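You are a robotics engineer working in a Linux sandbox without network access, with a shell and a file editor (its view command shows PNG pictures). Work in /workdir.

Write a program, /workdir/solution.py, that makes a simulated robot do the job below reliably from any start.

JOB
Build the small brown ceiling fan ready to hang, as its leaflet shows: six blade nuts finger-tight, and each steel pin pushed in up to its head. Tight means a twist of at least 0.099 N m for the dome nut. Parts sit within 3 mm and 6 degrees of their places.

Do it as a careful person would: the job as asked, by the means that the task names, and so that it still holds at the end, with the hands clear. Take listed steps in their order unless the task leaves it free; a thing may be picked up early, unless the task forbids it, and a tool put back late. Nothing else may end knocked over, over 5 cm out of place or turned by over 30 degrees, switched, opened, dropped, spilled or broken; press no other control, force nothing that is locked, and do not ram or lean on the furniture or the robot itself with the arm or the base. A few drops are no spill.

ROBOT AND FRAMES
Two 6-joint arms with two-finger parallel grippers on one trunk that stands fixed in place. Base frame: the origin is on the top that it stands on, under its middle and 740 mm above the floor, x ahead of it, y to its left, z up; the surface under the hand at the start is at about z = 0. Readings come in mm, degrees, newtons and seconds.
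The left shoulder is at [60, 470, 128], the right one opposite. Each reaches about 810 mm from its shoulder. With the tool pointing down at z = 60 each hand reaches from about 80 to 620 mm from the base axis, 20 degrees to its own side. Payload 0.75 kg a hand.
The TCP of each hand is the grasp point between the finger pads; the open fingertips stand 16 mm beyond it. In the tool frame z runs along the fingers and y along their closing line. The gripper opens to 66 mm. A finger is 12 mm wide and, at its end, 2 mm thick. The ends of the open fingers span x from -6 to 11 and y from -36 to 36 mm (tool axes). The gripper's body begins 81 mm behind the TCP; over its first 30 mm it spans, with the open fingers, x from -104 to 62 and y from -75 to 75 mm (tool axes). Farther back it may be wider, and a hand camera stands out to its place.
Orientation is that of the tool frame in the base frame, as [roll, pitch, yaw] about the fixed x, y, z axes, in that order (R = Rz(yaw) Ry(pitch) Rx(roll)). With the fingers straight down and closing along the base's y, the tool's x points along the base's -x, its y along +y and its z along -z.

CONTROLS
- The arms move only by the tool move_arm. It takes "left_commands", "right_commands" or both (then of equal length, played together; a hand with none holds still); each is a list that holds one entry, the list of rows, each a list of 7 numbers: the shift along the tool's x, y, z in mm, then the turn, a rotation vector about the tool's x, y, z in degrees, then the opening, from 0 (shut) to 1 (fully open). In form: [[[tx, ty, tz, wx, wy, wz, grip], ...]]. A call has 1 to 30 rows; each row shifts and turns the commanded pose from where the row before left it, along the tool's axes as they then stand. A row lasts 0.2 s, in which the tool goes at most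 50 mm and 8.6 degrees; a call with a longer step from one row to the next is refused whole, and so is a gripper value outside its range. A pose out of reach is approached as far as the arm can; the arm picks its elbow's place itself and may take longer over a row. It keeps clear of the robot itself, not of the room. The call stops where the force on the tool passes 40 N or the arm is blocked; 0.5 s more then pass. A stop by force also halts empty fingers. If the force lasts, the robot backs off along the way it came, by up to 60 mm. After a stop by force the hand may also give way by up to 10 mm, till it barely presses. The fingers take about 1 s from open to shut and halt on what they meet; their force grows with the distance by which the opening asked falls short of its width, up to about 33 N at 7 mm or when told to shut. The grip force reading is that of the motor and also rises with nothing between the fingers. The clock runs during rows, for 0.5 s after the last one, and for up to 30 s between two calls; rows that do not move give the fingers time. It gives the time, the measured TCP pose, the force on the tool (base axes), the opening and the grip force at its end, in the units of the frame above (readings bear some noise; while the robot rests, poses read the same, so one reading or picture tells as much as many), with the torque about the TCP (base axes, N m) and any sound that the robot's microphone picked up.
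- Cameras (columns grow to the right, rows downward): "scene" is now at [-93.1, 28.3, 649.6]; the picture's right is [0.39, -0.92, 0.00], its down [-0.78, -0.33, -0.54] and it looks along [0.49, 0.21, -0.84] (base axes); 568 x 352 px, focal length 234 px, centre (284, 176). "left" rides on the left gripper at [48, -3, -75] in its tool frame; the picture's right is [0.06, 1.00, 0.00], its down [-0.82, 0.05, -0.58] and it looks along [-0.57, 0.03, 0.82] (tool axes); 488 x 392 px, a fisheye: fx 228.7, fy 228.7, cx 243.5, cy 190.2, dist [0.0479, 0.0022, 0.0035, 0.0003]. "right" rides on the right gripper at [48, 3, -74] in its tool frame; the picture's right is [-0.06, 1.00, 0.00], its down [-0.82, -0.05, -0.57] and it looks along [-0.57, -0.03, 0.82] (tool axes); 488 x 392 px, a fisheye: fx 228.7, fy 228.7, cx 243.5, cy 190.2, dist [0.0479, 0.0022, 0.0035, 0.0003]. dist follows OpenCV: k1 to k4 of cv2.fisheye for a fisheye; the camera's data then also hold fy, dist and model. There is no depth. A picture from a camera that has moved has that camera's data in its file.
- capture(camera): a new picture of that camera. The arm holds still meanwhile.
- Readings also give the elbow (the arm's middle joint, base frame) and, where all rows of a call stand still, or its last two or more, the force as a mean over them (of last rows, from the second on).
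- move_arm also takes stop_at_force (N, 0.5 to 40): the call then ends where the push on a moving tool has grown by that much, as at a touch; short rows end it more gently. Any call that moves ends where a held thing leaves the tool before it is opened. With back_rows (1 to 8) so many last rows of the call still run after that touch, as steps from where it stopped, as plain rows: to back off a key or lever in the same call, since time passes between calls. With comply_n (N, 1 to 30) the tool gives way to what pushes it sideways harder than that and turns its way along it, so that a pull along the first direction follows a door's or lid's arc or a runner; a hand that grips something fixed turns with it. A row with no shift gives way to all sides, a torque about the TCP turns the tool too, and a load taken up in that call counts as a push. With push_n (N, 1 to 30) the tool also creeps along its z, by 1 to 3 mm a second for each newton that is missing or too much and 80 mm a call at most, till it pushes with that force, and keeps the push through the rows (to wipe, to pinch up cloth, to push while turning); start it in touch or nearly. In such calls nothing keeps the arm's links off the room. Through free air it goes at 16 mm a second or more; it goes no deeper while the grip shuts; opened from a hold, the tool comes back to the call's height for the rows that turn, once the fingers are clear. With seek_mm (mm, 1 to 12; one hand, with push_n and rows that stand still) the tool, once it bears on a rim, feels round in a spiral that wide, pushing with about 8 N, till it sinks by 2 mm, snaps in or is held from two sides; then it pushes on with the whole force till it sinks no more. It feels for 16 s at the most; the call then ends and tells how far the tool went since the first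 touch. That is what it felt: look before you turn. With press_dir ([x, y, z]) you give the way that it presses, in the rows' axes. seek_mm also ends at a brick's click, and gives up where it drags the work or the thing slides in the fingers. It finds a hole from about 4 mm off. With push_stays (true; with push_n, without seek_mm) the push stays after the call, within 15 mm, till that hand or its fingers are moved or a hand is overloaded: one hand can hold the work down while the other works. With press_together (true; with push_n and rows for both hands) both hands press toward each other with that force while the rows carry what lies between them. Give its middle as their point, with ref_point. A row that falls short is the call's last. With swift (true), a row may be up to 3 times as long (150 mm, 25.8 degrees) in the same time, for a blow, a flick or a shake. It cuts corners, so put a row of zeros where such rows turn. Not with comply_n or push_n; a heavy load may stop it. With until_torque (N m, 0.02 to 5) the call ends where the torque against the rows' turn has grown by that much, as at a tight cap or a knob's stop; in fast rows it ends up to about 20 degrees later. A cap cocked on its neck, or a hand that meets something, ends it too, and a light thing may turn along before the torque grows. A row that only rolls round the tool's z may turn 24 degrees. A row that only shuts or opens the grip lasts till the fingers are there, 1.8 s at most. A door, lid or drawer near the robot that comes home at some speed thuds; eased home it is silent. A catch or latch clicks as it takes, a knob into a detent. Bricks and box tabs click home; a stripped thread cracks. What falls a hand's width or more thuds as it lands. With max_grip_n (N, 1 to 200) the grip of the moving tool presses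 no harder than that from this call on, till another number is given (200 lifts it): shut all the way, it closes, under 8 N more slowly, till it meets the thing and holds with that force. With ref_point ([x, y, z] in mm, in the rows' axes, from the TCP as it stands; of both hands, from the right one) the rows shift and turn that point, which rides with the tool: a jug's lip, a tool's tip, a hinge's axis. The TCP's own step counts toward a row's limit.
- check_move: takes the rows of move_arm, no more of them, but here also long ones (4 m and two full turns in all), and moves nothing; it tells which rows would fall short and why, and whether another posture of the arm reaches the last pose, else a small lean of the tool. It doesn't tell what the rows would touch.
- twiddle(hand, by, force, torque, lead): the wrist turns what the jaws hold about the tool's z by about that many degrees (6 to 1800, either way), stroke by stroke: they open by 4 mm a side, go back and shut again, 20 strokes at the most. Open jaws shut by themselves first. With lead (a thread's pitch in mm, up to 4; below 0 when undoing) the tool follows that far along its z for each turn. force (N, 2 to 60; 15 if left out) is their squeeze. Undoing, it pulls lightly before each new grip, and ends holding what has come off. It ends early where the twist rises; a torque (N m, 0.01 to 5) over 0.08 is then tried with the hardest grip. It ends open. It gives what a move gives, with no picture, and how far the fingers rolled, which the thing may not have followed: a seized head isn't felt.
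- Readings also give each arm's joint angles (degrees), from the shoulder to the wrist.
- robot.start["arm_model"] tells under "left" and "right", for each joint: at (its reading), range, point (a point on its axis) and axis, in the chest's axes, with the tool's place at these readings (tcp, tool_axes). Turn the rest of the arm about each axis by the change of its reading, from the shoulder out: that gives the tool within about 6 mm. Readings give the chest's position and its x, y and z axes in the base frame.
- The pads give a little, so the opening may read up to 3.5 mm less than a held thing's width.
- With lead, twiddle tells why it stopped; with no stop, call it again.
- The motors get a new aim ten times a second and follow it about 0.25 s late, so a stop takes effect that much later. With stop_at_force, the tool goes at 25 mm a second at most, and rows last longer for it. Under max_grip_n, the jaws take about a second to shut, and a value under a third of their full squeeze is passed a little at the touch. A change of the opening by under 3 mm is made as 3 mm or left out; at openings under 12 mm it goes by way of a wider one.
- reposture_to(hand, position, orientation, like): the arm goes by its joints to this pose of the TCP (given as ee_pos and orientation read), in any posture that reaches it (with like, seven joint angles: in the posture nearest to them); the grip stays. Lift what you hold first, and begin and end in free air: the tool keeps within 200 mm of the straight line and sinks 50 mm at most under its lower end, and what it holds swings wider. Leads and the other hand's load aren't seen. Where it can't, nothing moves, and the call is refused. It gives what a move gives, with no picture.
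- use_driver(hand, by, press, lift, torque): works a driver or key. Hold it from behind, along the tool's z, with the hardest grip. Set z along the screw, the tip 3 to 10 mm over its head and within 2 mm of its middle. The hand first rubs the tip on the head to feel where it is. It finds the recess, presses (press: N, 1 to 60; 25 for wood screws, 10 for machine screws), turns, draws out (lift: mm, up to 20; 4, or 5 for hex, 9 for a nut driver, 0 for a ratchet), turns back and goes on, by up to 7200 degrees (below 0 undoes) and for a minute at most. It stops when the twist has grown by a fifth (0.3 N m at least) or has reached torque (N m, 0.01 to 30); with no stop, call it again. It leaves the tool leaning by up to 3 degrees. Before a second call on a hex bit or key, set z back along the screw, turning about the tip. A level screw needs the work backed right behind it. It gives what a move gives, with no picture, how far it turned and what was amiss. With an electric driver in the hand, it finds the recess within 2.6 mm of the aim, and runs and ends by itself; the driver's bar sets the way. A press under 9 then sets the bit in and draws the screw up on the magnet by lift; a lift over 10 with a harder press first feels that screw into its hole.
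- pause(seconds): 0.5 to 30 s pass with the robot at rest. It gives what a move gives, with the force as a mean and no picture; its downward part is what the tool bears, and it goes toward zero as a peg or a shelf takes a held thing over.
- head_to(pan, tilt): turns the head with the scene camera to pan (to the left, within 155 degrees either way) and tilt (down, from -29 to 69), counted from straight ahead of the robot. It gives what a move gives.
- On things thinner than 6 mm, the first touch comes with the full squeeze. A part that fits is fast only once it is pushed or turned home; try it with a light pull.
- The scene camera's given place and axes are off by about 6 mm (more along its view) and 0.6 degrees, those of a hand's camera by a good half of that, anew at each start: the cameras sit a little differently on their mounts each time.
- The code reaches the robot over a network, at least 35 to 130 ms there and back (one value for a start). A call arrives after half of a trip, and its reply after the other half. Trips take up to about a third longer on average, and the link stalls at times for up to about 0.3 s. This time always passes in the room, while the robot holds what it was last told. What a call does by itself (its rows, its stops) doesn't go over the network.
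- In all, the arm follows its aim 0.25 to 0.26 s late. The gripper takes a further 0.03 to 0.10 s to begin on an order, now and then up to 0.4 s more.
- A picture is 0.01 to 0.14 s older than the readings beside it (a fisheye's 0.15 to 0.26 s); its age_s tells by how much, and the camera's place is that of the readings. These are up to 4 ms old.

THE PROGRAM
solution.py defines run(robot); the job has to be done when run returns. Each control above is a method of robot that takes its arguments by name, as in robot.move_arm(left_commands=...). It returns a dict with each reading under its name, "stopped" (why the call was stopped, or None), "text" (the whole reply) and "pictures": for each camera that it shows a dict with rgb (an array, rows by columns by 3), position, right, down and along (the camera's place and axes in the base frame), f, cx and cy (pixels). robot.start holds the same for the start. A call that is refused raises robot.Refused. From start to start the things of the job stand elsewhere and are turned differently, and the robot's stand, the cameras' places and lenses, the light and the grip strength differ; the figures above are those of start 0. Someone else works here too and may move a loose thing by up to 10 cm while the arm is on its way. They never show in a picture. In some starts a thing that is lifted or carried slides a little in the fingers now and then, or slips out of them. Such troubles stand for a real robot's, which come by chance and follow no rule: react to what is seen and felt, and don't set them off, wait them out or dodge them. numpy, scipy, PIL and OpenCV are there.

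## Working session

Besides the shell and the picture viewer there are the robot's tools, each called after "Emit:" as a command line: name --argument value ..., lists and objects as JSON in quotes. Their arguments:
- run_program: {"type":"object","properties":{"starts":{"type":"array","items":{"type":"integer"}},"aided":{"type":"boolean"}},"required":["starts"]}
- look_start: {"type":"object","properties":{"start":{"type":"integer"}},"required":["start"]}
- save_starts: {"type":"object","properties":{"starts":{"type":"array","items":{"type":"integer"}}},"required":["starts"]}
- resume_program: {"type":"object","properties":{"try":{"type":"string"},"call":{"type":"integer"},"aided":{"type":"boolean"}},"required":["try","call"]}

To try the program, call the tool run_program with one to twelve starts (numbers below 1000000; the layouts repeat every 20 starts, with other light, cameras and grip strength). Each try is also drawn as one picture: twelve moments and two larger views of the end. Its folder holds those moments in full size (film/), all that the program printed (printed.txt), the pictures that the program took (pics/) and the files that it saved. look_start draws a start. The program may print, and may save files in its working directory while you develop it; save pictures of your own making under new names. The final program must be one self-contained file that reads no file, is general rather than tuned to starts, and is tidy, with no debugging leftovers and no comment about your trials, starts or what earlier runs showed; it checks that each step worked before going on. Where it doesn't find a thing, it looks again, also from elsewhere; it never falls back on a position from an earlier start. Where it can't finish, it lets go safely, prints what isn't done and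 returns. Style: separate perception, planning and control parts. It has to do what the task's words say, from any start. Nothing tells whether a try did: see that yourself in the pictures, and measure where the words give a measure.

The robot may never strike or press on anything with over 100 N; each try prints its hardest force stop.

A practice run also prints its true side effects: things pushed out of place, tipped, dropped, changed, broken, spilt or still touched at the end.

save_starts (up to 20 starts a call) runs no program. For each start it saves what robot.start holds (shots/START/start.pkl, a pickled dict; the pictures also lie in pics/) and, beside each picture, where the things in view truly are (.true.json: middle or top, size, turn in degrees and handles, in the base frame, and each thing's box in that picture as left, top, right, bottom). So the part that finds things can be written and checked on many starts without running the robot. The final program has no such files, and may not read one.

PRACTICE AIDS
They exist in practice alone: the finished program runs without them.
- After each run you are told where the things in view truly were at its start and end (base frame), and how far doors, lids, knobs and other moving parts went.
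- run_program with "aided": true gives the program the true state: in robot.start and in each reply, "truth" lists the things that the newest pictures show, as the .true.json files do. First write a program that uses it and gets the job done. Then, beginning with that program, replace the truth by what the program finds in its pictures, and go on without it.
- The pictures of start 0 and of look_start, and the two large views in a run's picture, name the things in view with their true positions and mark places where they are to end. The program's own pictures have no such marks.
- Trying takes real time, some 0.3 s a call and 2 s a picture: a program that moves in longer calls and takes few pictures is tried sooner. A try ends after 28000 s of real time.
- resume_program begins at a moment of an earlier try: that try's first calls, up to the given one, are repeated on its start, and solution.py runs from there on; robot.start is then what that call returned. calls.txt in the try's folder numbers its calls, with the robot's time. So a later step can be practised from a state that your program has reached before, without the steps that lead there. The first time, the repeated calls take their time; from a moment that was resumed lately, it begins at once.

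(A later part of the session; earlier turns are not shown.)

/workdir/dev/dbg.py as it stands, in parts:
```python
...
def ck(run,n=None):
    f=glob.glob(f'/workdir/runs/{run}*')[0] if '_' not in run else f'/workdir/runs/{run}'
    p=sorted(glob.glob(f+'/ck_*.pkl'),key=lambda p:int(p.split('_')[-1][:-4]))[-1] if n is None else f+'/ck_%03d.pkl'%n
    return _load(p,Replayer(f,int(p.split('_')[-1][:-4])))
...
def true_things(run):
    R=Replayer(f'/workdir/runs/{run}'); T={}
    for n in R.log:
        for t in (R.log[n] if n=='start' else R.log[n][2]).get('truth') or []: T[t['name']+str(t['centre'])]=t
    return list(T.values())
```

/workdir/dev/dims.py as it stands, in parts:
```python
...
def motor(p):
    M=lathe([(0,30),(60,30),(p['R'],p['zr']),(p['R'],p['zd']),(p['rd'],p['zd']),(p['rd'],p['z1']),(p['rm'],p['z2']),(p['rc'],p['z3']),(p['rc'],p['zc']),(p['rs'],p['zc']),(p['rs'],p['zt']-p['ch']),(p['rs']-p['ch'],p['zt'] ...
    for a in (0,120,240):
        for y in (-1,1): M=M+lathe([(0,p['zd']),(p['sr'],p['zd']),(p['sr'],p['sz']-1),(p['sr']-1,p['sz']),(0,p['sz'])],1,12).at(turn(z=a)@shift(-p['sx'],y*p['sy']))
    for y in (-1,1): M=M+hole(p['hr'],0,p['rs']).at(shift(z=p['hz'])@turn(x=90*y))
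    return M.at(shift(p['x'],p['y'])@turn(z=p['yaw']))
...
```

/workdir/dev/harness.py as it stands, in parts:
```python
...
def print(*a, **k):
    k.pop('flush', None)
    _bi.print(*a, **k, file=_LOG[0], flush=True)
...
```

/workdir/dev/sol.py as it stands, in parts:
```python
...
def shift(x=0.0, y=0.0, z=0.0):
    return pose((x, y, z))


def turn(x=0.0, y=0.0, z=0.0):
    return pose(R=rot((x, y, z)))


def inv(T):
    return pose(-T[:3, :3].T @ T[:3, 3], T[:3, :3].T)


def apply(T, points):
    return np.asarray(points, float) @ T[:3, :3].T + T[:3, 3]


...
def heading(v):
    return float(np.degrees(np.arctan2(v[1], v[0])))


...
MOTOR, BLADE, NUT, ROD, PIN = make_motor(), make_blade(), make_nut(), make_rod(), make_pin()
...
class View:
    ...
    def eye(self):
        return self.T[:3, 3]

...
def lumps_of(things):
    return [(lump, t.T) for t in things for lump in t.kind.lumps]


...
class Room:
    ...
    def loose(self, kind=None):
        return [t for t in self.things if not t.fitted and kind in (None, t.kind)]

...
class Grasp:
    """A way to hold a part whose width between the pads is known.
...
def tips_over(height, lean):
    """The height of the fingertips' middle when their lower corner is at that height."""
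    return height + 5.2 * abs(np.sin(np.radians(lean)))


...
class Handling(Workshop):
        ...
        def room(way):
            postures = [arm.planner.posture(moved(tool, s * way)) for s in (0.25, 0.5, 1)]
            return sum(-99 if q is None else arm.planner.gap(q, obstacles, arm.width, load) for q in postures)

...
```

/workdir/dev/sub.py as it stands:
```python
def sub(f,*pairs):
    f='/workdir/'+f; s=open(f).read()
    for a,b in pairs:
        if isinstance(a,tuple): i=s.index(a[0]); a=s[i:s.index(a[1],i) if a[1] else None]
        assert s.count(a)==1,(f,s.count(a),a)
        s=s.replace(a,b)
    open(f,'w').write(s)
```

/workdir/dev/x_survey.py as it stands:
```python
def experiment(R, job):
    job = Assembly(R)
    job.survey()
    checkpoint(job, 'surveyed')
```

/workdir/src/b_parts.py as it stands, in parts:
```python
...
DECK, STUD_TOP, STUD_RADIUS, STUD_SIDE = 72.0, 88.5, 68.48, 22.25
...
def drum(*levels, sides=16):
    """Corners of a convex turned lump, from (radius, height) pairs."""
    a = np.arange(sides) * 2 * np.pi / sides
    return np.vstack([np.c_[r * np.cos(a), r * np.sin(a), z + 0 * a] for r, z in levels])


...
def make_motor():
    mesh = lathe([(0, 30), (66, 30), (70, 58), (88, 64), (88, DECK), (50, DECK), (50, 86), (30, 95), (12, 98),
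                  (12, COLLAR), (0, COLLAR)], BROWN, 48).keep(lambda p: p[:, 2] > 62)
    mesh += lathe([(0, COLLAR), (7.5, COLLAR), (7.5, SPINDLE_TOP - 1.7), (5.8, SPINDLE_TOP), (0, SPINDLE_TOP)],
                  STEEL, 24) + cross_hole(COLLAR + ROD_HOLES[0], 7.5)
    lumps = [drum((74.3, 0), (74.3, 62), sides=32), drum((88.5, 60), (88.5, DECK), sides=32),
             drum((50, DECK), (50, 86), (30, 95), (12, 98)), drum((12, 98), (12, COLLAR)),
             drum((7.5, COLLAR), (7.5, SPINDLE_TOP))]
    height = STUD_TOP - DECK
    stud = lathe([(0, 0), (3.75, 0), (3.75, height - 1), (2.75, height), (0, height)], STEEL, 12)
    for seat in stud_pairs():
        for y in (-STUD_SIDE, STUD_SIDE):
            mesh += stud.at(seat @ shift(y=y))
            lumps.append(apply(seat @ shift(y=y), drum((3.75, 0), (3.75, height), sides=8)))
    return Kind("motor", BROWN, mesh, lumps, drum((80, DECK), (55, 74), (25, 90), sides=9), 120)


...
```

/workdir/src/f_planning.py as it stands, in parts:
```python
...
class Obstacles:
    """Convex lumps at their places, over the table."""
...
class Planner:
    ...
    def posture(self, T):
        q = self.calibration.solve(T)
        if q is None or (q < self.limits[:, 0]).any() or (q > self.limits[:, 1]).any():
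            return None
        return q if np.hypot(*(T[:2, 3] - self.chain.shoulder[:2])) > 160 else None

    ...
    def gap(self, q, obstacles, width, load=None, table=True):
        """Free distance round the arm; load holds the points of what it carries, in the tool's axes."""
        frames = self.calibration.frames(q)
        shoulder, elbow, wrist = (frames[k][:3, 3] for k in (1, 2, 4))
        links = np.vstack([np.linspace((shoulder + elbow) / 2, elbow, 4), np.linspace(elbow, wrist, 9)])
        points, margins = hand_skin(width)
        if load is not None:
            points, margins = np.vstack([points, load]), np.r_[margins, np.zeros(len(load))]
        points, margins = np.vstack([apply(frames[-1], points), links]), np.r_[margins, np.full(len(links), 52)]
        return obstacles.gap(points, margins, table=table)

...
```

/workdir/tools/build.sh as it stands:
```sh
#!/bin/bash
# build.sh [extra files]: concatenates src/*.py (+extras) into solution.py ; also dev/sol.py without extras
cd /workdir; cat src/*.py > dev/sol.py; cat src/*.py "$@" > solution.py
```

View /workdir/view/a.png

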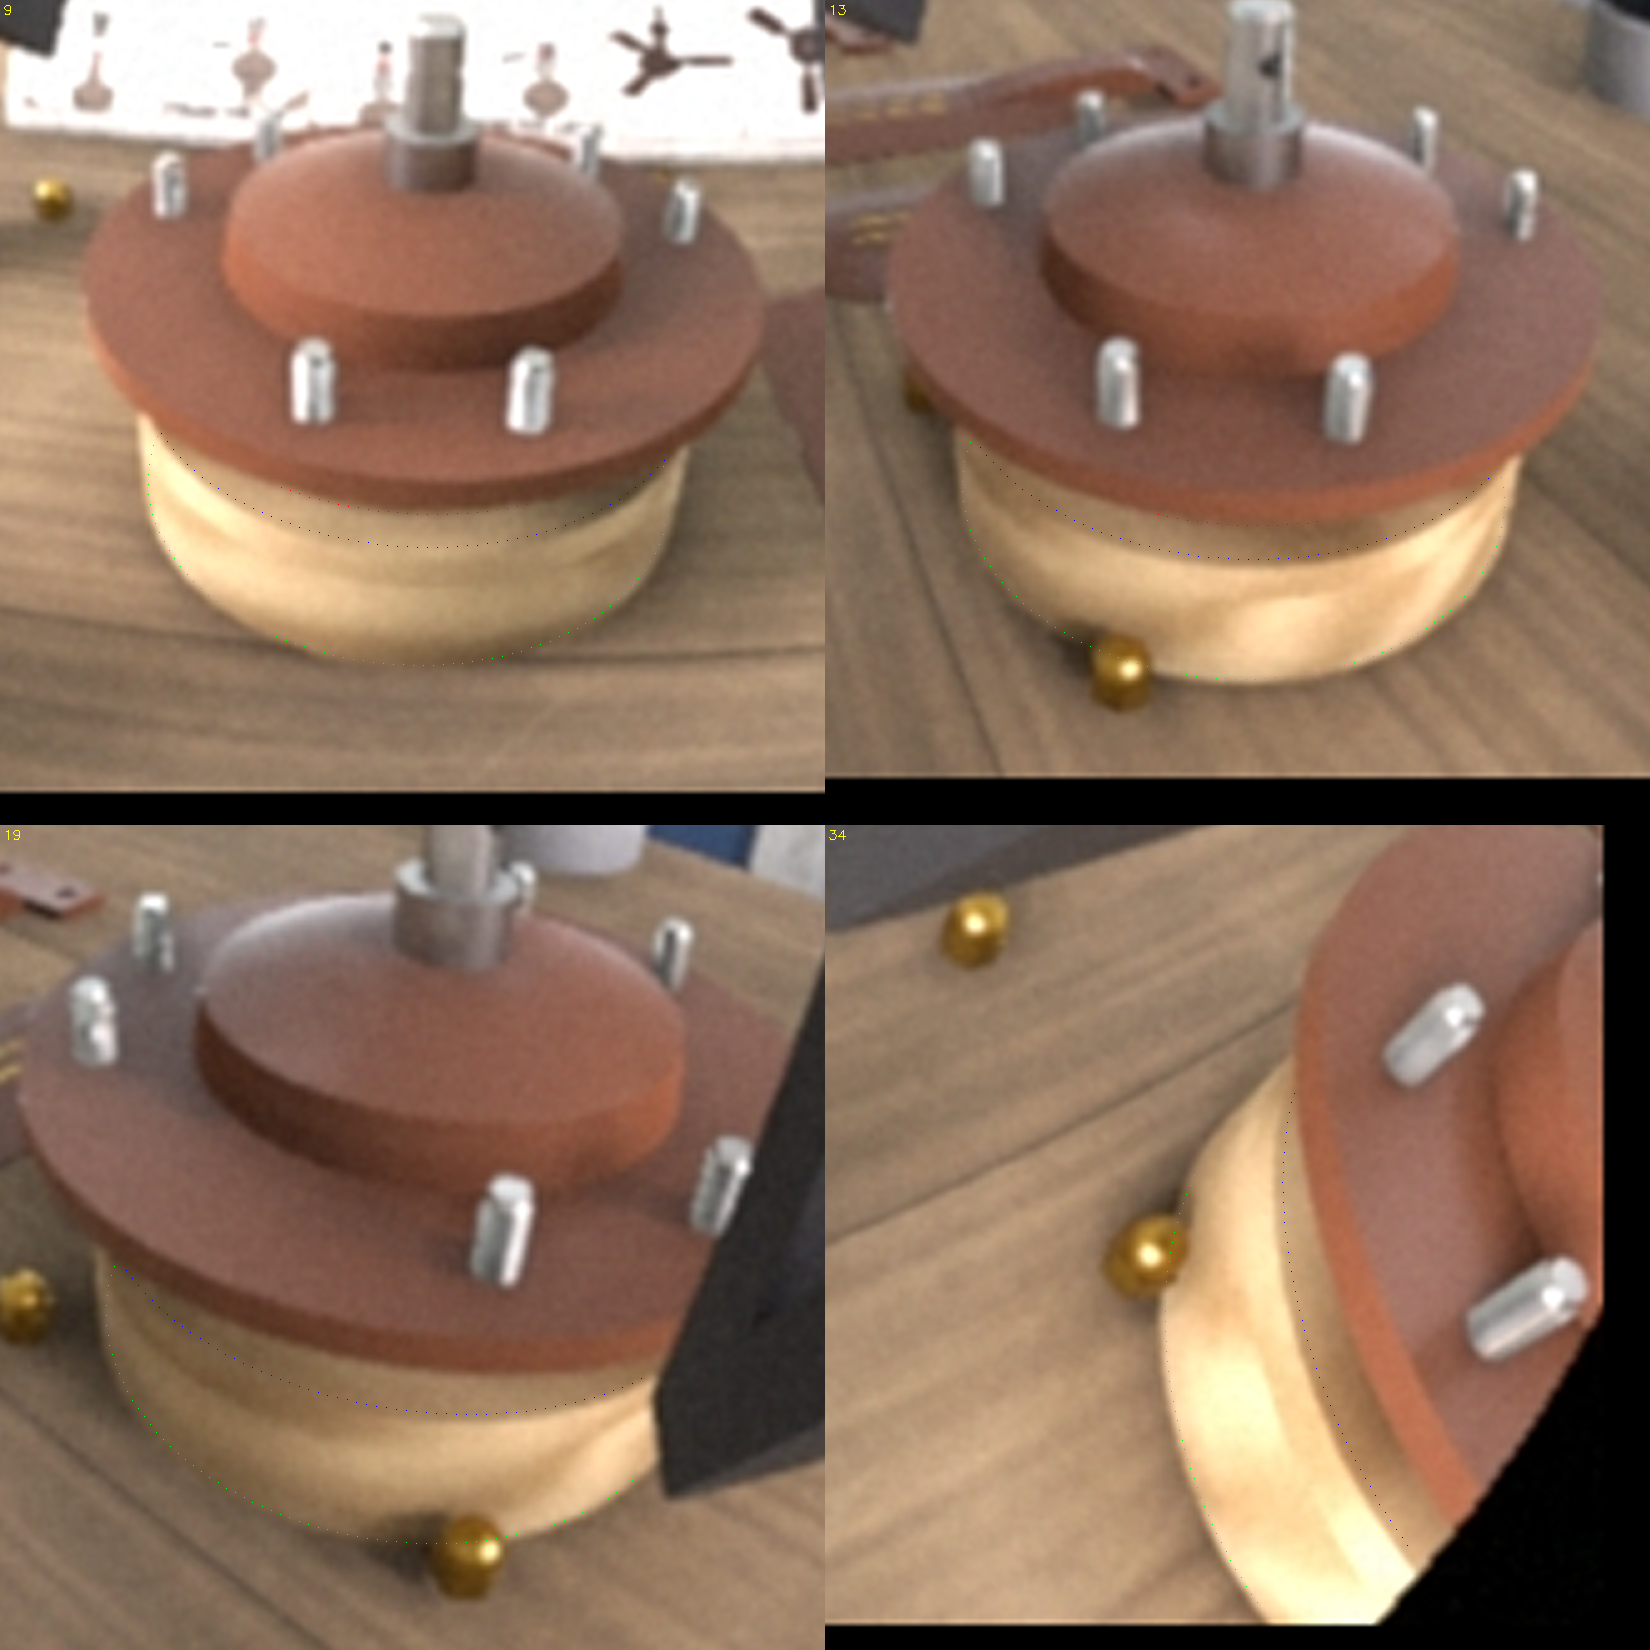

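```bash
cd /workdir && export OPENBLAS_NUM_THREADS=1 && python - <<'E'
exec(open('dev/sub.py').read())
sub('src/f_planning.py',("np.linspace((shoulder + elbow) / 2, elbow, 4)","np.linspace(shoulder, elbow, 7)[4:]"))
sub('src/b_parts.py',("lumps = [drum((74.3, 0), (74.3, 62), sides=32), drum((88.5, 60), (88.5, DECK), sides=32),","lumps = [drum((74.5, 0), (74.5, 62), sides=32), drum((88.3, 62), (88.3, DECK), sides=32),"))
E
cat > /tmp/a.py <<'E'
exec(open('/workdir/dev/dbg.py').read())
import builtins; print=builtins.print
job=ck('024_start0'); room=job.room; job.motor.T=shift(335,150)
boards=[(l,shift(-5)) for l,_ in room.boards]
ob=Obstacles(room.fixtures+boards+lumps_of([job.motor]))
for arm in (job.left,job.right): arm.calibration.x[:6]=0; arm.calibration.base=np.eye(4)
for r in (83,90,100):
  for a in (-50,-40,-30,-20,-10,0,10,20,30,45,60):
    P=job.motor.T@turn(z=a)@shift(r); out=[]
    for arm in (job.left,job.right):
        res=[]
        for off in range(-60,61,10):
            for lean in (20,25,30,35,40,45,50,55,-25,-30,-35,-40,-45,-50):
                g=Grasp((0,0,tips_over(1.2,lean)),180+off+(180 if lean<0 else 0),lean,14.5,14,0,False,slack=7)
                tool=P@g.T; q=arm.planner.posture(tool)
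                if q is None: continue
                gap=arm.planner.gap(q,ob,g.opening,table=False)
                if gap<0: continue
                back=0
                for d in (15,30,45):
                    q2=arm.planner.posture(tool@shift(z=-d))
                    if q2 is None or arm.planner.gap(q2,ob,g.opening,table=False)<0: break
                    back=d
                res.append((back,round(gap,1),off,lean))
        res.sort(reverse=True); out.append('%s n%d %s'%(arm.side[0],len(res),[tuple(map(float,x)) for x in res[:2]]))
    print(r,a,' | '.join(out))
E
python /tmp/a.py
```

```text
83 -50 l n0 [] | r n11 [(45.0, 2.7, -10.0, 55.0), (45.0, 2.5, -10.0, 50.0)]
83 -40 l n0 [] | r n0 []
83 -30 l n0 [] | r n0 []
83 -20 l n0 [] | r n0 []
83 -10 l n3 [(15.0, 1.0, 10.0, 35.0), (0.0, 3.5, 0.0, 35.0)] | r n0 []
83 0 l n4 [(45.0, 0.9, 10.0, 35.0), (30.0, 3.6, 0.0, 35.0)] | r n0 []
83 10 l n8 [(45.0, 3.5, 0.0, 35.0), (45.0, 1.1, 10.0, 35.0)] | r n0 []
83 20 l n10 [(45.0, 3.5, 0.0, 35.0), (45.0, 2.2, 10.0, 40.0)] | r n0 []
83 30 l n15 [(45.0, 3.8, 0.0, 40.0), (45.0, 3.6, 0.0, 35.0)] | r n0 []
83 45 l n33 [(45.0, 4.8, 0.0, 55.0), (45.0, 4.5, 0.0, 50.0)] | r n0 []
83 60 l n38 [(45.0, 4.5, 0.0, 55.0), (45.0, 4.2, 0.0, 50.0)] | r n0 []
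90 -50 l n0 [] | r n34 [(45.0, 9.6, -10.0, 55.0), (45.0, 9.3, -10.0, 50.0)]
90 -40 l n0 [] | r n16 [(45.0, 5.7, -30.0, 55.0), (45.0, 5.5, -30.0, 50.0)]
90 -30 l n2 [(0.0, 2.0, 10.0, -25.0), (0.0, 0.7, 0.0, 25.0)] | r n6 [(45.0, 4.2, -40.0, 55.0), (45.0, 3.9, -40.0, 50.0)]
90 -20 l n4 [(15.0, 0.5, 0.0, 25.0), (0.0, 4.1, 20.0, 35.0)] | r n0 []
90 -10 l n6 [(45.0, 4.2, 20.0, 35.0), (45.0, 0.5, 0.0, 25.0)] | r n0 []
90 0 l n10 [(45.0, 4.7, 0.0, 30.0), (45.0, 4.1, 20.0, 35.0)] | r n0 []
90 10 l n17 [(45.0, 9.0, 0.0, 35.0), (45.0, 6.3, 10.0, 35.0)] | r n0 []
90 20 l n26 [(45.0, 9.2, 10.0, 40.0), (45.0, 8.8, 0.0, 35.0)] | r n0 []
90 30 l n43 [(45.0, 10.8, 0.0, 40.0), (45.0, 9.3, 10.0, 45.0)] | r n0 []
90 45 l n64 [(45.0, 11.5, 0.0, 50.0), (45.0, 11.3, 0.0, 45.0)] | r n0 []
90 60 l n81 [(45.0, 11.5, 0.0, 55.0), (45.0, 11.2, 0.0, 50.0)] | r n0 []
100 -50 l n0 [] | r n49 [(45.0, 19.4, -10.0, 55.0), (45.0, 19.2, -10.0, 50.0)]
100 -40 l n1 [(15.0, 1.7, 10.0, 20.0)] | r n26 [(45.0, 15.5, -30.0, 55.0), (45.0, 15.3, -30.0, 50.0)]
100 -30 l n5 [(30.0, 1.6, 10.0, 20.0), (15.0, 4.7, 0.0, 20.0)] | r n10 [(45.0, 14.0, -40.0, 55.0), (45.0, 13.4, -40.0, -50.0)]
100 -20 l n10 [(45.0, 1.5, 10.0, 20.0), (45.0, 0.1, 40.0, 35.0)] | r n2 [(45.0, 3.3, -60.0, 55.0), (45.0, 3.0, -60.0, -50.0)]
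100 -10 l n13 [(45.0, 7.4, 20.0, 30.0), (45.0, 7.4, 10.0, 25.0)] | r n0 []
100 0 l n21 [(45.0, 11.2, 10.0, 30.0), (45.0, 10.2, 0.0, 25.0)] | r n0 []
100 10 l n32 [(45.0, 13.6, 0.0, 30.0), (45.0, 11.5, 20.0, 35.0)] | r n0 []
100 20 l n46 [(45.0, 14.8, 10.0, 35.0), (45.0, 14.3, 20.0, 40.0)] | r n0 []
100 30 l n62 [(45.0, 17.2, 10.0, 40.0), (45.0, 16.7, 0.0, 35.0)] | r n0 []
100 45 l n86 [(45.0, 21.2, 0.0, 45.0), (45.0, 19.7, 10.0, 55.0)] | r n0 []
100 60 l n110 [(45.0, 21.5, 0.0, 55.0), (45.0, 21.2, 0.0, 50.0)] | r n0 []
```

```bash
cd /workdir && tools/build.sh dev/harness.py dev/x_survey.py
```

```text
(no output)
```

Emit:
run_program --starts '[4,10,11,12,13,14,15,16,17,18,19]' --aided true

```text
start 4: the program ran to its end; ended at 67 s after 42 calls; force stops 0; side effects: none; picture: runs/025_start4/film.png
truly, at the start (base frame, mm): short fan blade middle [370.0, -5.0, 8.0], turned 0.0 degrees; short fan blade middle [380.0, -105.0, 8.0], turned -2.0 degrees; short fan blade middle [297.0, -243.0, 8.0], turned 7.0 degrees; down rod middle [385.0, 490.0, 105.0], turned -90.0 degrees; steel pin middle [440.0, 410.0, 15.0], turned -177.0 degrees; bell canopy middle [152.0, 213.0, 33.0], turned -69.0 degrees; trim ring middle [380.0, 264.0, 6.0], turned -88.0 degrees; cup canopy middle [229.0, 367.0, 27.0], turned -123.0 degrees; shackle middle [360.0, 401.0, 31.0], turned -91.0 degrees; steel pin middle [480.0, 410.0, 15.0], turned -3.0 degrees; rubber reel middle [430.0, 335.0, 23.0], turned 0.0 degrees; steel pin middle [520.0, 410.0, 15.0], turned -177.0 degrees; dome nut middle [500.0, 329.0, 8.0], turned -73.0 degrees; dome nut middle [450.0, 242.0, 8.0], turned -91.0 degrees; dome nut middle [443.0, 201.0, 8.0], turned -92.0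 degrees; dome nut middle [408.0, 66.0, 8.0], turned -77.0 degrees
truly, at the end (base frame, mm): short fan blade middle [370.0, -5.0, 8.0], turned 0.0 degrees; short fan blade middle [380.0, -105.0, 8.0], turned -2.0 degrees; short fan blade middle [297.0, -243.0, 8.0], turned 7.0 degrees; down rod middle [385.0, 490.0, 105.0], turned -90.0 degrees; steel pin middle [440.0, 410.0, 15.0], turned -177.0 degrees; bell canopy middle [152.0, 213.0, 33.0], turned -69.0 degrees; trim ring middle [380.0, 264.0, 6.0], turned -88.0 degrees; cup canopy middle [229.0, 367.0, 27.0], turned -123.0 degrees; shackle middle [360.0, 401.0, 31.0], turned -91.0 degrees; steel pin middle [480.0, 410.0, 15.0], turned -3.0 degrees; rubber reel middle [430.0, 335.0, 23.0], turned 0.0 degrees; steel pin middle [520.0, 410.0, 15.0], turned -177.0 degrees; dome nut middle [500.0, 329.0, 8.0], turned -73.0 degrees; dome nut middle [450.0, 242.0, 8.0], turned -91.0 degrees; dome nut middle [443.0, 201.0, 8.0], turned -92.0 degrees; dome nut middle [408.0, 66.0, 8.0], turned -77.0 degrees

start 10: the program ran to its end; ended at 64 s after 41 calls; force stops 0; side effects: none; picture: runs/025_start10/film.png
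truly, at the start (base frame, mm): short fan blade middle [370.0, -5.0, 8.0], turned 0.0 degrees; short fan blade middle [370.0, -112.0, 8.0], turned 0.0 degrees; short fan blade middle [357.0, -261.0, 8.0], turned 18.0 degrees; down rod middle [385.0, 490.0, 105.0], turned -90.0 degrees; steel pin middle [440.0, 410.0, 15.0], turned -177.0 degrees; bell canopy middle [242.0, 326.0, 33.0], turned -81.0 degrees; trim ring middle [362.0, 336.0, 6.0], turned -70.0 degrees; cup canopy middle [242.0, 469.0, 27.0], turned -97.0 degrees; shackle middle [373.0, 409.0, 31.0], turned -81.0 degrees; steel pin middle [480.0, 410.0, 15.0], turned -3.0 degrees; rubber reel middle [430.0, 335.0, 23.0], turned 0.0 degrees; steel pin middle [520.0, 410.0, 15.0], turned -177.0 degrees; dome nut middle [377.0, 224.0, 8.0], turned -78.0 degrees; dome nut middle [424.0, 161.0, 8.0], turned -80.0 degrees; dome nut middle [451.0, 234.0, 8.0], turned -91.0 degrees; dome nut middle [503.0, 162.0, 8.0], turned -73.0 degrees
truly, at the end (base frame, mm): short fan blade middle [370.0, -5.0, 8.0], turned 0.0 degrees; short fan blade middle [370.0, -112.0, 8.0], turned 0.0 degrees; short fan blade middle [357.0, -261.0, 8.0], turned 18.0 degrees; down rod middle [385.0, 490.0, 105.0], turned -90.0 degrees; steel pin middle [440.0, 410.0, 15.0], turned -177.0 degrees; bell canopy middle [242.0, 326.0, 33.0], turned -81.0 degrees; trim ring middle [362.0, 336.0, 6.0], turned -70.0 degrees; cup canopy middle [242.0, 469.0, 27.0], turned -97.0 degrees; shackle middle [373.0, 409.0, 31.0], turned -81.0 degrees; steel pin middle [480.0, 410.0, 15.0], turned -3.0 degrees; rubber reel middle [430.0, 335.0, 23.0], turned 0.0 degrees; steel pin middle [520.0, 410.0, 15.0], turned -177.0 degrees; dome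 nut middle [377.0, 224.0, 8.0], turned -78.0 degrees; dome nut middle [424.0, 161.0, 8.0], turned -80.0 degrees; dome nut middle [451.0, 234.0, 8.0], turned -91.0 degrees; dome nut middle [503.0, 162.0, 8.0], turned -73.0 degrees

start 11: the program ran to its end; ended at 67 s after 42 calls; force stops 0; side effects: none; picture: runs/025_start11/film.png
truly, at the start (base frame, mm): short fan blade middle [351.0, -5.0, 8.0], turned 4.0 degrees; short fan blade middle [370.0, -112.0, 8.0], turned 0.0 degrees; short fan blade middle [290.0, -264.0, 8.0], turned -20.0 degrees; down rod middle [385.0, 490.0, 105.0], turned -90.0 degrees; steel pin middle [440.0, 410.0, 15.0], turned -177.0 degrees; bell canopy middle [280.0, 323.0, 33.0], turned -88.0 degrees; trim ring middle [289.0, 234.0, 6.0], turned -110.0 degrees; cup canopy middle [273.0, 453.0, 27.0], turned -66.0 degrees; shackle middle [368.0, 424.0, 31.0], turned -114.0 degrees; steel pin middle [480.0, 410.0, 15.0], turned -3.0 degrees; rubber reel middle [430.0, 335.0, 23.0], turned 0.0 degrees; steel pin middle [520.0, 410.0, 15.0], turned -177.0 degrees; dome nut middle [438.0, 202.0, 8.0], turned -117.0 degrees; dome nut middle [500.0, 256.0, 8.0], turned -53.0 degrees; dome nut middle [409.0, 246.0, 8.0], turned -115.0 degrees; dome nut middle [436.0, 158.0, 8.0], turned -75.0 degrees
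truly, at the end (base frame, mm): short fan blade middle [351.0, -5.0, 8.0], turned 4.0 degrees; short fan blade middle [370.0, -112.0, 8.0], turned 0.0 degrees; short fan blade middle [290.0, -264.0, 8.0], turned -20.0 degrees; down rod middle [385.0, 490.0, 105.0], turned -90.0 degrees; steel pin middle [440.0, 410.0, 15.0], turned -177.0 degrees; bell canopy middle [280.0, 323.0, 33.0], turned -88.0 degrees; trim ring middle [289.0, 234.0, 6.0], turned -110.0 degrees; cup canopy middle [273.0, 453.0, 27.0], turned -66.0 degrees; shackle middle [368.0, 424.0, 31.0], turned -114.0 degrees; steel pin middle [480.0, 410.0, 15.0], turned -3.0 degrees; rubber reel middle [430.0, 335.0, 23.0], turned 0.0 degrees; steel pin middle [520.0, 410.0, 15.0], turned -177.0 degrees; dome nut middle [438.0, 202.0, 8.0], turned -117.0 degrees; dome nut middle [500.0, 256.0, 8.0], turned -53.0 degrees; dome nut middle [409.0, 246.0, 8.0], turned -115.0 degrees; dome nut middle [436.0, 158.0, 8.0], turned -75.0 degrees

start 12: the program ran to its end; ended at 71 s after 41 calls; force stops 0; side effects: none; picture: runs/025_start12/film.png
truly, at the start (base frame, mm): short fan blade middle [392.0, -12.0, 8.0], turned 0.0 degrees; short fan blade middle [377.0, -112.0, 8.0], turned -1.0 degrees; short fan blade middle [331.0, -245.0, 8.0], turned -14.0 degrees; down rod middle [385.0, 490.0, 105.0], turned -90.0 degrees; steel pin middle [440.0, 410.0, 15.0], turned -177.0 degrees; bell canopy middle [232.0, 315.0, 33.0], turned -110.0 degrees; trim ring middle [349.0, 315.0, 6.0], turned -88.0 degrees; cup canopy middle [256.0, 454.0, 27.0], turned -95.0 degrees; shackle middle [379.0, 382.0, 31.0], turned -82.0 degrees; steel pin middle [480.0, 410.0, 15.0],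 turned -3.0 degrees; rubber reel middle [430.0, 335.0, 23.0], turned 0.0 degrees; steel pin middle [520.0, 410.0, 15.0], turned -177.0 degrees; dome nut middle [427.0, 195.0, 8.0], turned -67.0 degrees; dome nut middle [420.0, 149.0, 8.0], turned -114.0 degrees; dome nut middle [459.0, 94.0, 8.0], turned -125.0 degrees; dome nut middle [385.0, 245.0, 8.0], turned -57.0 degrees
truly, at the end (base frame, mm): short fan blade middle [392.0, -12.0, 8.0], turned 0.0 degrees; short fan blade middle [377.0, -112.0, 8.0], turned -1.0 degrees; short fan blade middle [331.0, -245.0, 8.0], turned -14.0 degrees; down rod middle [385.0, 490.0, 105.0], turned -90.0 degrees; steel pin middle [440.0, 410.0, 15.0], turned -177.0 degrees; bell canopy middle [232.0, 315.0, 33.0], turned -110.0 degrees; trim ring middle [349.0, 315.0, 6.0], turned -88.0 degrees; cup canopy middle [256.0, 454.0, 27.0], turned -95.0 degrees; shackle middle [379.0, 382.0, 31.0], turned -82.0 degrees; steel pin middle [480.0, 410.0, 15.0], turned -3.0 degrees; rubber reel middle [430.0, 335.0, 23.0], turned 0.0 degrees; steel pin middle [520.0, 410.0, 15.0], turned -177.0 degrees; dome nut middle [427.0, 195.0, 8.0], turned -67.0 degrees; dome nut middle [420.0, 149.0, 8.0], turned -114.0 degrees; dome nut middle [459.0, 94.0, 8.0], turned -125.0 degrees; dome nut middle [385.0, 245.0, 8.0], turned -57.0 degrees

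start 13: the program ran to its end; ended at 62 s after 40 calls; force stops 0; side effects: none; picture: runs/025_start13/film.png
truly, at the start (base frame, mm): short fan blade middle [358.0, -14.0, 8.0], turned 1.0 degrees; short fan blade middle [382.0, -116.0, 8.0], turned -1.0 degrees; short fan blade middle [331.0, -260.0, 8.0], turned -13.0 degrees; down rod middle [385.0, 490.0, 105.0], turned -90.0 degrees; steel pin middle [440.0, 410.0, 15.0], turned -177.0 degrees; bell canopy middle [237.0, 330.0, 33.0], turned -93.0 degrees; trim ring middle [398.0, 281.0, 6.0], turned -85.0 degrees; cup canopy middle [237.0, 447.0, 27.0], turned -91.0 degrees; shackle middle [360.0, 375.0, 31.0], turned -81.0 degrees; steel pin middle [480.0, 410.0, 15.0], turned -3.0 degrees; rubber reel middle [430.0, 335.0, 23.0], turned 0.0 degrees; steel pin middle [520.0, 410.0, 15.0], turned -177.0 degrees; dome nut middle [503.0, 344.0, 8.0], turned -113.0 degrees; dome nut middle [377.0, 236.0, 8.0], turned -96.0 degrees; dome nut middle [472.0, 300.0, 8.0], turned -109.0 degrees; dome nut middle [456.0, 98.0, 8.0], turned -112.0 degrees
truly, at the end (base frame, mm): short fan blade middle [358.0, -14.0, 8.0], turned 1.0 degrees; short fan blade middle [382.0, -116.0, 8.0], turned -1.0 degrees; short fan blade middle [331.0, -260.0, 8.0], turned -13.0 degrees; down rod middle [385.0, 490.0, 105.0], turned -90.0 degrees; steel pin middle [440.0, 410.0, 15.0], turned -177.0 degrees; bell canopy middle [237.0, 330.0, 33.0], turned -93.0 degrees; trim ring middle [398.0, 281.0, 6.0], turned -85.0 degrees; cup canopy middle [237.0, 447.0, 27.0], turned -91.0 degrees; shackle middle [360.0, 375.0, 31.0], turned -81.0 degrees; steel pin middle [480.0, 410.0, 15.0], turned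 -3.0 degrees; rubber reel middle [430.0, 335.0, 23.0], turned 0.0 degrees; steel pin middle [520.0, 410.0, 15.0], turned -177.0 degrees; dome nut middle [503.0, 344.0, 8.0], turned -113.0 degrees; dome nut middle [377.0, 236.0, 8.0], turned -96.0 degrees; dome nut middle [472.0, 300.0, 8.0], turned -109.0 degrees; dome nut middle [456.0, 98.0, 8.0], turned -112.0 degrees

start 14: the program ran to its end; ended at 66 s after 42 calls; force stops 0; side effects: none; picture: runs/025_start14/film.png
truly, at the start (base frame, mm): short fan blade middle [365.0, -9.0, 8.0], turned 3.0 degrees; short fan blade middle [370.0, -112.0, 8.0], turned 0.0 degrees; short fan blade middle [396.0, -246.0, 8.0], turned 13.0 degrees; down rod middle [385.0, 490.0, 105.0], turned -90.0 degrees; steel pin middle [440.0, 410.0, 15.0], turned -177.0 degrees; bell canopy middle [236.0, 301.0, 33.0], turned -93.0 degrees; trim ring middle [322.0, 318.0, 6.0], turned -100.0 degrees; cup canopy middle [227.0, 438.0, 27.0], turned -79.0 degrees; shackle middle [361.0, 417.0, 31.0], turned -127.0 degrees; steel pin middle [480.0, 410.0, 15.0], turned -3.0 degrees; rubber reel middle [430.0, 335.0, 23.0], turned 0.0 degrees; steel pin middle [520.0, 410.0, 15.0], turned -177.0 degrees; dome nut middle [422.0, 244.0, 8.0], turned -86.0 degrees; dome nut middle [488.0, 276.0, 8.0], turned -120.0 degrees; dome nut middle [423.0, 91.0, 8.0], turned -113.0 degrees; dome nut middle [418.0, 174.0, 8.0], turned -122.0 degrees
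truly, at the end (base frame, mm): short fan blade middle [365.0, -9.0, 8.0], turned 3.0 degrees; short fan blade middle [370.0, -112.0, 8.0], turned 0.0 degrees; short fan blade middle [396.0, -246.0, 8.0], turned 13.0 degrees; down rod middle [385.0, 490.0, 105.0], turned -90.0 degrees; steel pin middle [440.0, 410.0, 15.0], turned -177.0 degrees; bell canopy middle [236.0, 301.0, 33.0], turned -93.0 degrees; trim ring middle [322.0, 318.0, 6.0], turned -100.0 degrees; cup canopy middle [227.0, 438.0, 27.0], turned -79.0 degrees; shackle middle [361.0, 417.0, 31.0], turned -127.0 degrees; steel pin middle [480.0, 410.0, 15.0], turned -3.0 degrees; rubber reel middle [430.0, 335.0, 23.0], turned 0.0 degrees; steel pin middle [520.0, 410.0, 15.0], turned -177.0 degrees; dome nut middle [422.0, 244.0, 8.0], turned -86.0 degrees; dome nut middle [488.0, 276.0, 8.0], turned -120.0 degrees; dome nut middle [423.0, 91.0, 8.0], turned -113.0 degrees; dome nut middle [418.0, 174.0, 8.0], turned -122.0 degrees

start 15: the program ran to its end; ended at 76 s after 45 calls; force stops 0; side effects: none; picture: runs/025_start15/film.png
truly, at the start (base frame, mm): short fan blade middle [345.0, -2.0, 8.0], turned -4.0 degrees; short fan blade middle [381.0, -111.0, 8.0], turned 1.0 degrees; short fan blade middle [402.0, -218.0, 8.0], turned 4.0 degrees; down rod middle [385.0, 490.0, 105.0], turned -90.0 degrees; steel pin middle [440.0, 410.0, 15.0], turned -177.0 degrees; bell canopy middle [161.0, 224.0, 33.0], turned -105.0 degrees; trim ring middle [339.0, 275.0, 6.0], turned -113.0 degrees; cup canopy middle [270.0, 380.0, 27.0], turned -96.0 degrees; shackle middle [442.0, 282.0, 31.0], turned -89.0 degrees; steel pin middle [480.0, 410.0, 15.0], turned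 -3.0 degrees; rubber reel middle [430.0, 335.0, 23.0], turned 0.0 degrees; steel pin middle [520.0, 410.0, 15.0], turned -177.0 degrees; dome nut middle [373.0, 394.0, 8.0], turned -108.0 degrees; dome nut middle [495.0, 306.0, 8.0], turned -94.0 degrees; dome nut middle [443.0, 136.0, 8.0], turned -63.0 degrees; dome nut middle [491.0, 178.0, 8.0], turned -78.0 degrees
truly, at the end (base frame, mm): short fan blade middle [345.0, -2.0, 8.0], turned -4.0 degrees; short fan blade middle [381.0, -111.0, 8.0], turned 1.0 degrees; short fan blade middle [402.0, -218.0, 8.0], turned 4.0 degrees; down rod middle [385.0, 490.0, 105.0], turned -90.0 degrees; steel pin middle [440.0, 410.0, 15.0], turned -177.0 degrees; bell canopy middle [161.0, 224.0, 33.0], turned -105.0 degrees; trim ring middle [339.0, 275.0, 6.0], turned -113.0 degrees; cup canopy middle [270.0, 380.0, 27.0], turned -96.0 degrees; shackle middle [442.0, 282.0, 31.0], turned -89.0 degrees; steel pin middle [480.0, 410.0, 15.0], turned -3.0 degrees; rubber reel middle [430.0, 335.0, 23.0], turned 0.0 degrees; steel pin middle [520.0, 410.0, 15.0], turned -177.0 degrees; dome nut middle [373.0, 394.0, 8.0], turned -108.0 degrees; dome nut middle [495.0, 306.0, 8.0], turned -94.0 degrees; dome nut middle [443.0, 136.0, 8.0], turned -63.0 degrees; dome nut middle [491.0, 178.0, 8.0], turned -78.0 degrees

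start 16: the program ran to its end; ended at 118 s after 56 calls; force stops 0; side effects: none; picture: runs/025_start16/film.png
truly, at the start (base frame, mm): short fan blade middle [317.0, -6.0, 8.0], turned 4.0 degrees; short fan blade middle [370.0, -112.0, 8.0], turned 0.0 degrees; short fan blade middle [357.0, -220.0, 8.0], turned -4.0 degrees; down rod middle [385.0, 490.0, 105.0], turned -90.0 degrees; steel pin middle [440.0, 410.0, 15.0], turned -177.0 degrees; bell canopy middle [173.0, 288.0, 33.0], turned -83.0 degrees; trim ring middle [300.0, 302.0, 6.0], turned -78.0 degrees; cup canopy middle [233.0, 448.0, 27.0], turned -102.0 degrees; shackle middle [369.0, 367.0, 31.0], turned -65.0 degrees; steel pin middle [480.0, 410.0, 15.0], turned -3.0 degrees; rubber reel middle [430.0, 335.0, 23.0], turned 0.0 degrees; steel pin middle [520.0, 410.0, 15.0], turned -177.0 degrees; dome nut middle [402.0, 227.0, 8.0], turned -70.0 degrees; dome nut middle [483.0, 311.0, 8.0], turned -55.0 degrees; dome nut middle [452.0, 258.0, 8.0], turned -111.0 degrees; dome nut middle [450.0, 129.0, 8.0], turned -64.0 degrees
truly, at the end (base frame, mm): short fan blade middle [317.0, -6.0, 8.0], turned 4.0 degrees; short fan blade middle [370.0, -112.0, 8.0], turned 0.0 degrees; short fan blade middle [357.0, -220.0, 8.0], turned -4.0 degrees; down rod middle [385.0, 490.0, 105.0], turned -90.0 degrees; steel pin middle [440.0, 410.0, 15.0], turned -177.0 degrees; bell canopy middle [173.0, 288.0, 33.0], turned -83.0 degrees; trim ring middle [300.0, 302.0, 6.0], turned -78.0 degrees; cup canopy middle [233.0, 448.0, 27.0], turned -102.0 degrees; shackle middle [369.0, 367.0, 31.0], turned -65.0 degrees; steel pin middle [480.0, 410.0, 15.0], turned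 -3.0 degrees; rubber reel middle [430.0, 335.0, 23.0], turned 0.0 degrees; steel pin middle [520.0, 410.0, 15.0], turned -177.0 degrees; dome nut middle [402.0, 227.0, 8.0], turned -70.0 degrees; dome nut middle [483.0, 311.0, 8.0], turned -55.0 degrees; dome nut middle [452.0, 258.0, 8.0], turned -111.0 degrees; dome nut middle [450.0, 129.0, 8.0], turned -64.0 degrees

start 17: the program ran to its end; ended at 118 s after 57 calls; force stops 0; side effects: none; picture: runs/025_start17/film.png
truly, at the start (base frame, mm): short fan blade middle [348.0, -1.0, 8.0], turned 2.0 degrees; short fan blade middle [366.0, -116.0, 8.0], turned -2.0 degrees; short fan blade middle [508.0, -224.0, 8.0], turned 0.0 degrees; down rod middle [385.0, 490.0, 105.0], turned -90.0 degrees; steel pin middle [440.0, 410.0, 15.0], turned -177.0 degrees; bell canopy middle [255.0, 313.0, 33.0], turned -88.0 degrees; trim ring middle [367.0, 243.0, 6.0], turned -56.0 degrees; cup canopy middle [240.0, 475.0, 27.0], turned -95.0 degrees; shackle middle [399.0, 381.0, 31.0], turned -67.0 degrees; steel pin middle [480.0, 410.0, 15.0], turned -3.0 degrees; rubber reel middle [430.0, 335.0, 23.0], turned 0.0 degrees; steel pin middle [520.0, 410.0, 15.0], turned -177.0 degrees; dome nut middle [459.0, 195.0, 8.0], turned -69.0 degrees; dome nut middle [504.0, 285.0, 8.0], turned -106.0 degrees; dome nut middle [417.0, 75.0, 8.0], turned -120.0 degrees; dome nut middle [486.0, 140.0, 8.0], turned -55.0 degrees
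truly, at the end (base frame, mm): short fan blade middle [348.0, -1.0, 8.0], turned 2.0 degrees; short fan blade middle [366.0, -116.0, 8.0], turned -2.0 degrees; short fan blade middle [508.0, -224.0, 8.0], turned 0.0 degrees; down rod middle [385.0, 490.0, 105.0], turned -90.0 degrees; steel pin middle [440.0, 410.0, 15.0], turned -177.0 degrees; bell canopy middle [255.0, 313.0, 33.0], turned -88.0 degrees; trim ring middle [367.0, 243.0, 6.0], turned -56.0 degrees; cup canopy middle [240.0, 475.0, 27.0], turned -95.0 degrees; shackle middle [399.0, 381.0, 31.0], turned -67.0 degrees; steel pin middle [480.0, 410.0, 15.0], turned -3.0 degrees; rubber reel middle [430.0, 335.0, 23.0], turned 0.0 degrees; steel pin middle [520.0, 410.0, 15.0], turned -177.0 degrees; dome nut middle [459.0, 195.0, 8.0], turned -69.0 degrees; dome nut middle [433.0, 256.0, 8.0], turned -63.0 degrees; dome nut middle [504.0, 285.0, 8.0], turned -106.0 degrees; dome nut middle [417.0, 75.0, 8.0], turned -120.0 degrees

start 18: the program ran to its end; ended at 70 s after 43 calls; force stops 0; side effects: none; picture: runs/025_start18/film.png
truly, at the start (base frame, mm): short fan blade middle [385.0, -2.0, 8.0], turned -2.0 degrees; short fan blade middle [361.0, -114.0, 8.0], turned -3.0 degrees; short fan blade middle [411.0, -256.0, 8.0], turned -8.0 degrees; down rod middle [385.0, 490.0, 105.0], turned -90.0 degrees; steel pin middle [440.0, 410.0, 15.0], turned -177.0 degrees; bell canopy middle [216.0, 316.0, 33.0], turned -58.0 degrees; trim ring middle [348.0, 346.0, 6.0], turned -90.0 degrees; cup canopy middle [267.0, 450.0, 27.0], turned -68.0 degrees; shackle middle [375.0, 427.0, 31.0], turned -98.0 degrees; steel pin middle [480.0, 410.0, 15.0], turned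 -3.0 degrees; rubber reel middle [430.0, 335.0, 23.0], turned 0.0 degrees; steel pin middle [520.0, 410.0, 15.0], turned -177.0 degrees; dome nut middle [458.0, 235.0, 8.0], turned -66.0 degrees; dome nut middle [408.0, 225.0, 8.0], turned -109.0 degrees; dome nut middle [436.0, 151.0, 8.0], turned -70.0 degrees; dome nut middle [448.0, 84.0, 8.0], turned -81.0 degrees
truly, at the end (base frame, mm): short fan blade middle [385.0, -2.0, 8.0], turned -2.0 degrees; short fan blade middle [361.0, -114.0, 8.0], turned -3.0 degrees; short fan blade middle [411.0, -256.0, 8.0], turned -8.0 degrees; down rod middle [385.0, 490.0, 105.0], turned -90.0 degrees; steel pin middle [440.0, 410.0, 15.0], turned -177.0 degrees; bell canopy middle [216.0, 316.0, 33.0], turned -58.0 degrees; trim ring middle [348.0, 346.0, 6.0], turned -90.0 degrees; cup canopy middle [267.0, 450.0, 27.0], turned -68.0 degrees; shackle middle [375.0, 427.0, 31.0], turned -98.0 degrees; steel pin middle [480.0, 410.0, 15.0], turned -3.0 degrees; rubber reel middle [430.0, 335.0, 23.0], turned 0.0 degrees; steel pin middle [520.0, 410.0, 15.0], turned -177.0 degrees; dome nut middle [458.0, 235.0, 8.0], turned -66.0 degrees; dome nut middle [408.0, 225.0, 8.0], turned -109.0 degrees; dome nut middle [436.0, 151.0, 8.0], turned -70.0 degrees; dome nut middle [448.0, 84.0, 8.0], turned -81.0 degrees

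start 19: the program ran to its end; ended at 122 s after 59 calls; force stops 0; side effects: none; picture: runs/025_start19/film.png
truly, at the start (base frame, mm): short fan blade middle [329.0, -5.0, 8.0], turned -4.0 degrees; short fan blade middle [345.0, -116.0, 8.0], turned 1.0 degrees; short fan blade middle [414.0, -262.0, 8.0], turned -14.0 degrees; down rod middle [385.0, 490.0, 105.0], turned -90.0 degrees; steel pin middle [440.0, 410.0, 15.0], turned -177.0 degrees; bell canopy middle [199.0, 315.0, 33.0], turned -87.0 degrees; trim ring middle [317.0, 312.0, 6.0], turned -109.0 degrees; cup canopy middle [227.0, 457.0, 27.0], turned -61.0 degrees; shackle middle [357.0, 431.0, 31.0], turned -93.0 degrees; steel pin middle [480.0, 410.0, 15.0], turned -3.0 degrees; rubber reel middle [430.0, 335.0, 23.0], turned 0.0 degrees; steel pin middle [520.0, 410.0, 15.0], turned -177.0 degrees; dome nut middle [459.0, 211.0, 8.0], turned -85.0 degrees; dome nut middle [405.0, 370.0, 8.0], turned -62.0 degrees; dome nut middle [460.0, 290.0, 8.0], turned -93.0 degrees; dome nut middle [434.0, 68.0, 8.0], turned -62.0 degrees
truly, at the end (base frame, mm): short fan blade middle [329.0, -5.0, 8.0], turned -4.0 degrees; short fan blade middle [345.0, -116.0, 8.0], turned 1.0 degrees; short fan blade middle [414.0, -262.0, 8.0], turned -14.0 degrees; down rod middle [385.0, 490.0, 105.0], turned -90.0 degrees; steel pin middle [440.0, 410.0, 15.0], turned -177.0 degrees; bell canopy middle [199.0, 315.0, 33.0], turned -87.0 degrees; trim ring middle [317.0, 312.0, 6.0], turned -109.0 degrees; cup canopy middle [227.0, 457.0, 27.0], turned -61.0 degrees; shackle middle [357.0, 431.0, 31.0], turned -93.0 degrees; steel pin middle [480.0, 410.0, 15.0], turned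 -3.0 degrees; rubber reel middle [430.0, 335.0, 23.0], turned 0.0 degrees; steel pin middle [520.0, 410.0, 15.0], turned -177.0 degrees; dome nut middle [459.0, 211.0, 8.0], turned -85.0 degrees; dome nut middle [405.0, 370.0, 8.0], turned -62.0 degrees; dome nut middle [460.0, 290.0, 8.0], turned -93.0 degrees; dome nut middle [434.0, 68.0, 8.0], turned -62.0 degrees
```

```bash
cd /workdir && export OPENBLAS_NUM_THREADS=1 && cat > dev/t_found.py <<'E'
exec(open('/workdir/dev/dbg.py').read())
import builtins; print=builtins.print
for run in sys.argv[1:]:
    job=ck(run); T=true_things(run); off=job.motor.T[:2,3]-(335,150); H=shift(335,150)@inv(job.motor.T)
    miss=[]; err=[]
    P=[(t,apply(H,t.middle)) for t in job.room.loose()]
    for t in T:
        if 'motor' in t['name']: continue
        d=min([np.hypot(*(p[:2]-t['centre'][:2])) for k,p in P if k.kind.name.split()[-1] in t['name']] or [999])
        (miss if d>8 else err).append((t['name'],t['centre'],round(d)) if d>8 else d)
    print(run,len(P),'maxerr %.1f'%max(err),'miss',miss,'nuts',sorted((round(np.hypot(p[0]-335,p[1]-150)),round(heading(p-(335,150,0)))) for k,p in P if k.kind is NUT))
E
python dev/t_found.py 025_start4 025_start1{0..9}; grep -h -A12 "detect" runs/025_start16/log.txt | head -40; for s in 17 19; do grep detect runs/025_start$s/log.txt | tail -12; done
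```

```text
025_start4 18 maxerr 1.4 miss [] nuts [(111, -49), (119, 25), (144, 8), (147, 39), (148, -26), (244, 48)]
025_start10 18 maxerr 1.5 miss [] nuts [(85, 61), (89, 6), (135, -5), (144, -21), (144, 36), (167, 4)]
025_start11 18 maxerr 1.7 miss [] nuts [(103, 4), (115, 27), (122, 52), (136, -11), (182, 10), (197, 33)]
025_start12 18 maxerr 1.4 miss [] nuts [(86, -1), (103, 26), (108, 63), (130, -4), (137, -25), (163, 25)]
025_start13 18 maxerr 1.7 miss [] nuts [(84, 24), (94, 64), (102, -39), (132, -23), (203, 48), (256, 49)]
025_start14 18 maxerr 2.5 miss [] nuts [(87, 16), (107, -33), (119, 5), (128, 48), (148, -27), (198, 40)]
025_start15 18 maxerr 1.8 miss [] nuts [(92, -35), (97, 15), (109, -7), (159, 10), (223, 44), (247, 81)]
025_start16 18 maxerr 1.9 miss [('red lead', [295.0, -522.0, 3.0], 999), ('ceiling fan leaflet', [648.0, 117.0, 133.0], 999), ('black lead', [295.0, -400.0, 3.0], 999), ('red plug', [402.0, -494.0, 6.0], 999), ('black plug', [402.0, -428.0, 6.0], 999)] nuts [(97, -39), (102, 49), (117, -10), (160, 43), (196, -34), (219, 48)]
025_start17 18 maxerr 1.7 miss [('red lead', [295.0, -522.0, 3.0], 999), ('ceiling fan leaflet', [635.0, 112.0, 133.0], 999)] nuts [(90, -25), (111, -42), (131, 20), (144, 47), (151, -4), (215, 39)]
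025_start18 18 maxerr 2.4 miss [] nuts [(103, 1), (105, 45), (131, -30), (135, 15), (137, -7), (150, 35)]
025_start19 18 maxerr 4.0 miss [] nuts [(108, 12), (128, -40), (138, 26), (165, -21), (188, 48), (230, 73)]
detect motor (343,152)m1.63
detect rod (398,494)m1.85
detect blade (306,-4)m1.72 (359,-110)m1.64 (346,-219)m1.53
detect rod (373,491)m1.72
detect bell canopy (162,288)m1.22
detect cup canopy (221,449)m1.25
detect trim ring (288,303)m1.37
detect reel (418,336)m1.58
detect pin (428,410)m1.72 (468,411)m1.60
detect nut (399,89)m1.69 (390,228)m1.56 (441,259)m1.56 (471,312)m1.54 (486,40)m1.51 (439,129)m1.42
detect shackle (358,367)m1.08
detect pin 
detect pin 
detect pin 
detect pin 
detect pin 
detect pin (508,410)m1.69
== surveyed  call 56  t 118  cpu 17  wall {'move_arm': 95, 'capture': 59}
maxrss 284 calls 56 t 117.8 cpu 17 {'move_arm': 95, 'capture': 59}
detect cup canopy (234,474)m1.21
detect trim ring (361,242)m1.34
detect reel (424,333)m1.57
detect pin (514,409)m1.60 (474,409)m1.59
detect nut (411,74)m1.74 (410,111)m1.67 (426,254)m1.63 (480,139)m1.60 (496,283)m1.57 (452,194)m1.51
detect shackle (393,379)m1.10
detect pin 
detect pin 
detect pin 
detect pin 
detect pin 
detect pin (434,409)m1.62
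detect cup canopy (227,457)m1.21
detect trim ring (317,310)m1.36
detect reel (430,333)m1.56
detect pin (481,408)m1.61 (441,407)m1.59 (521,408)m1.55
detect nut (441,171)m1.70 (405,368)m1.68 (434,66)m1.67 (460,288)m1.67 (459,209)m1.64 (489,88)m1.60
detect shackle 
detect shackle 
detect shackle 
detect shackle 
detect shackle 
detect shackle 
detect shackle (357,428)m0.97
```

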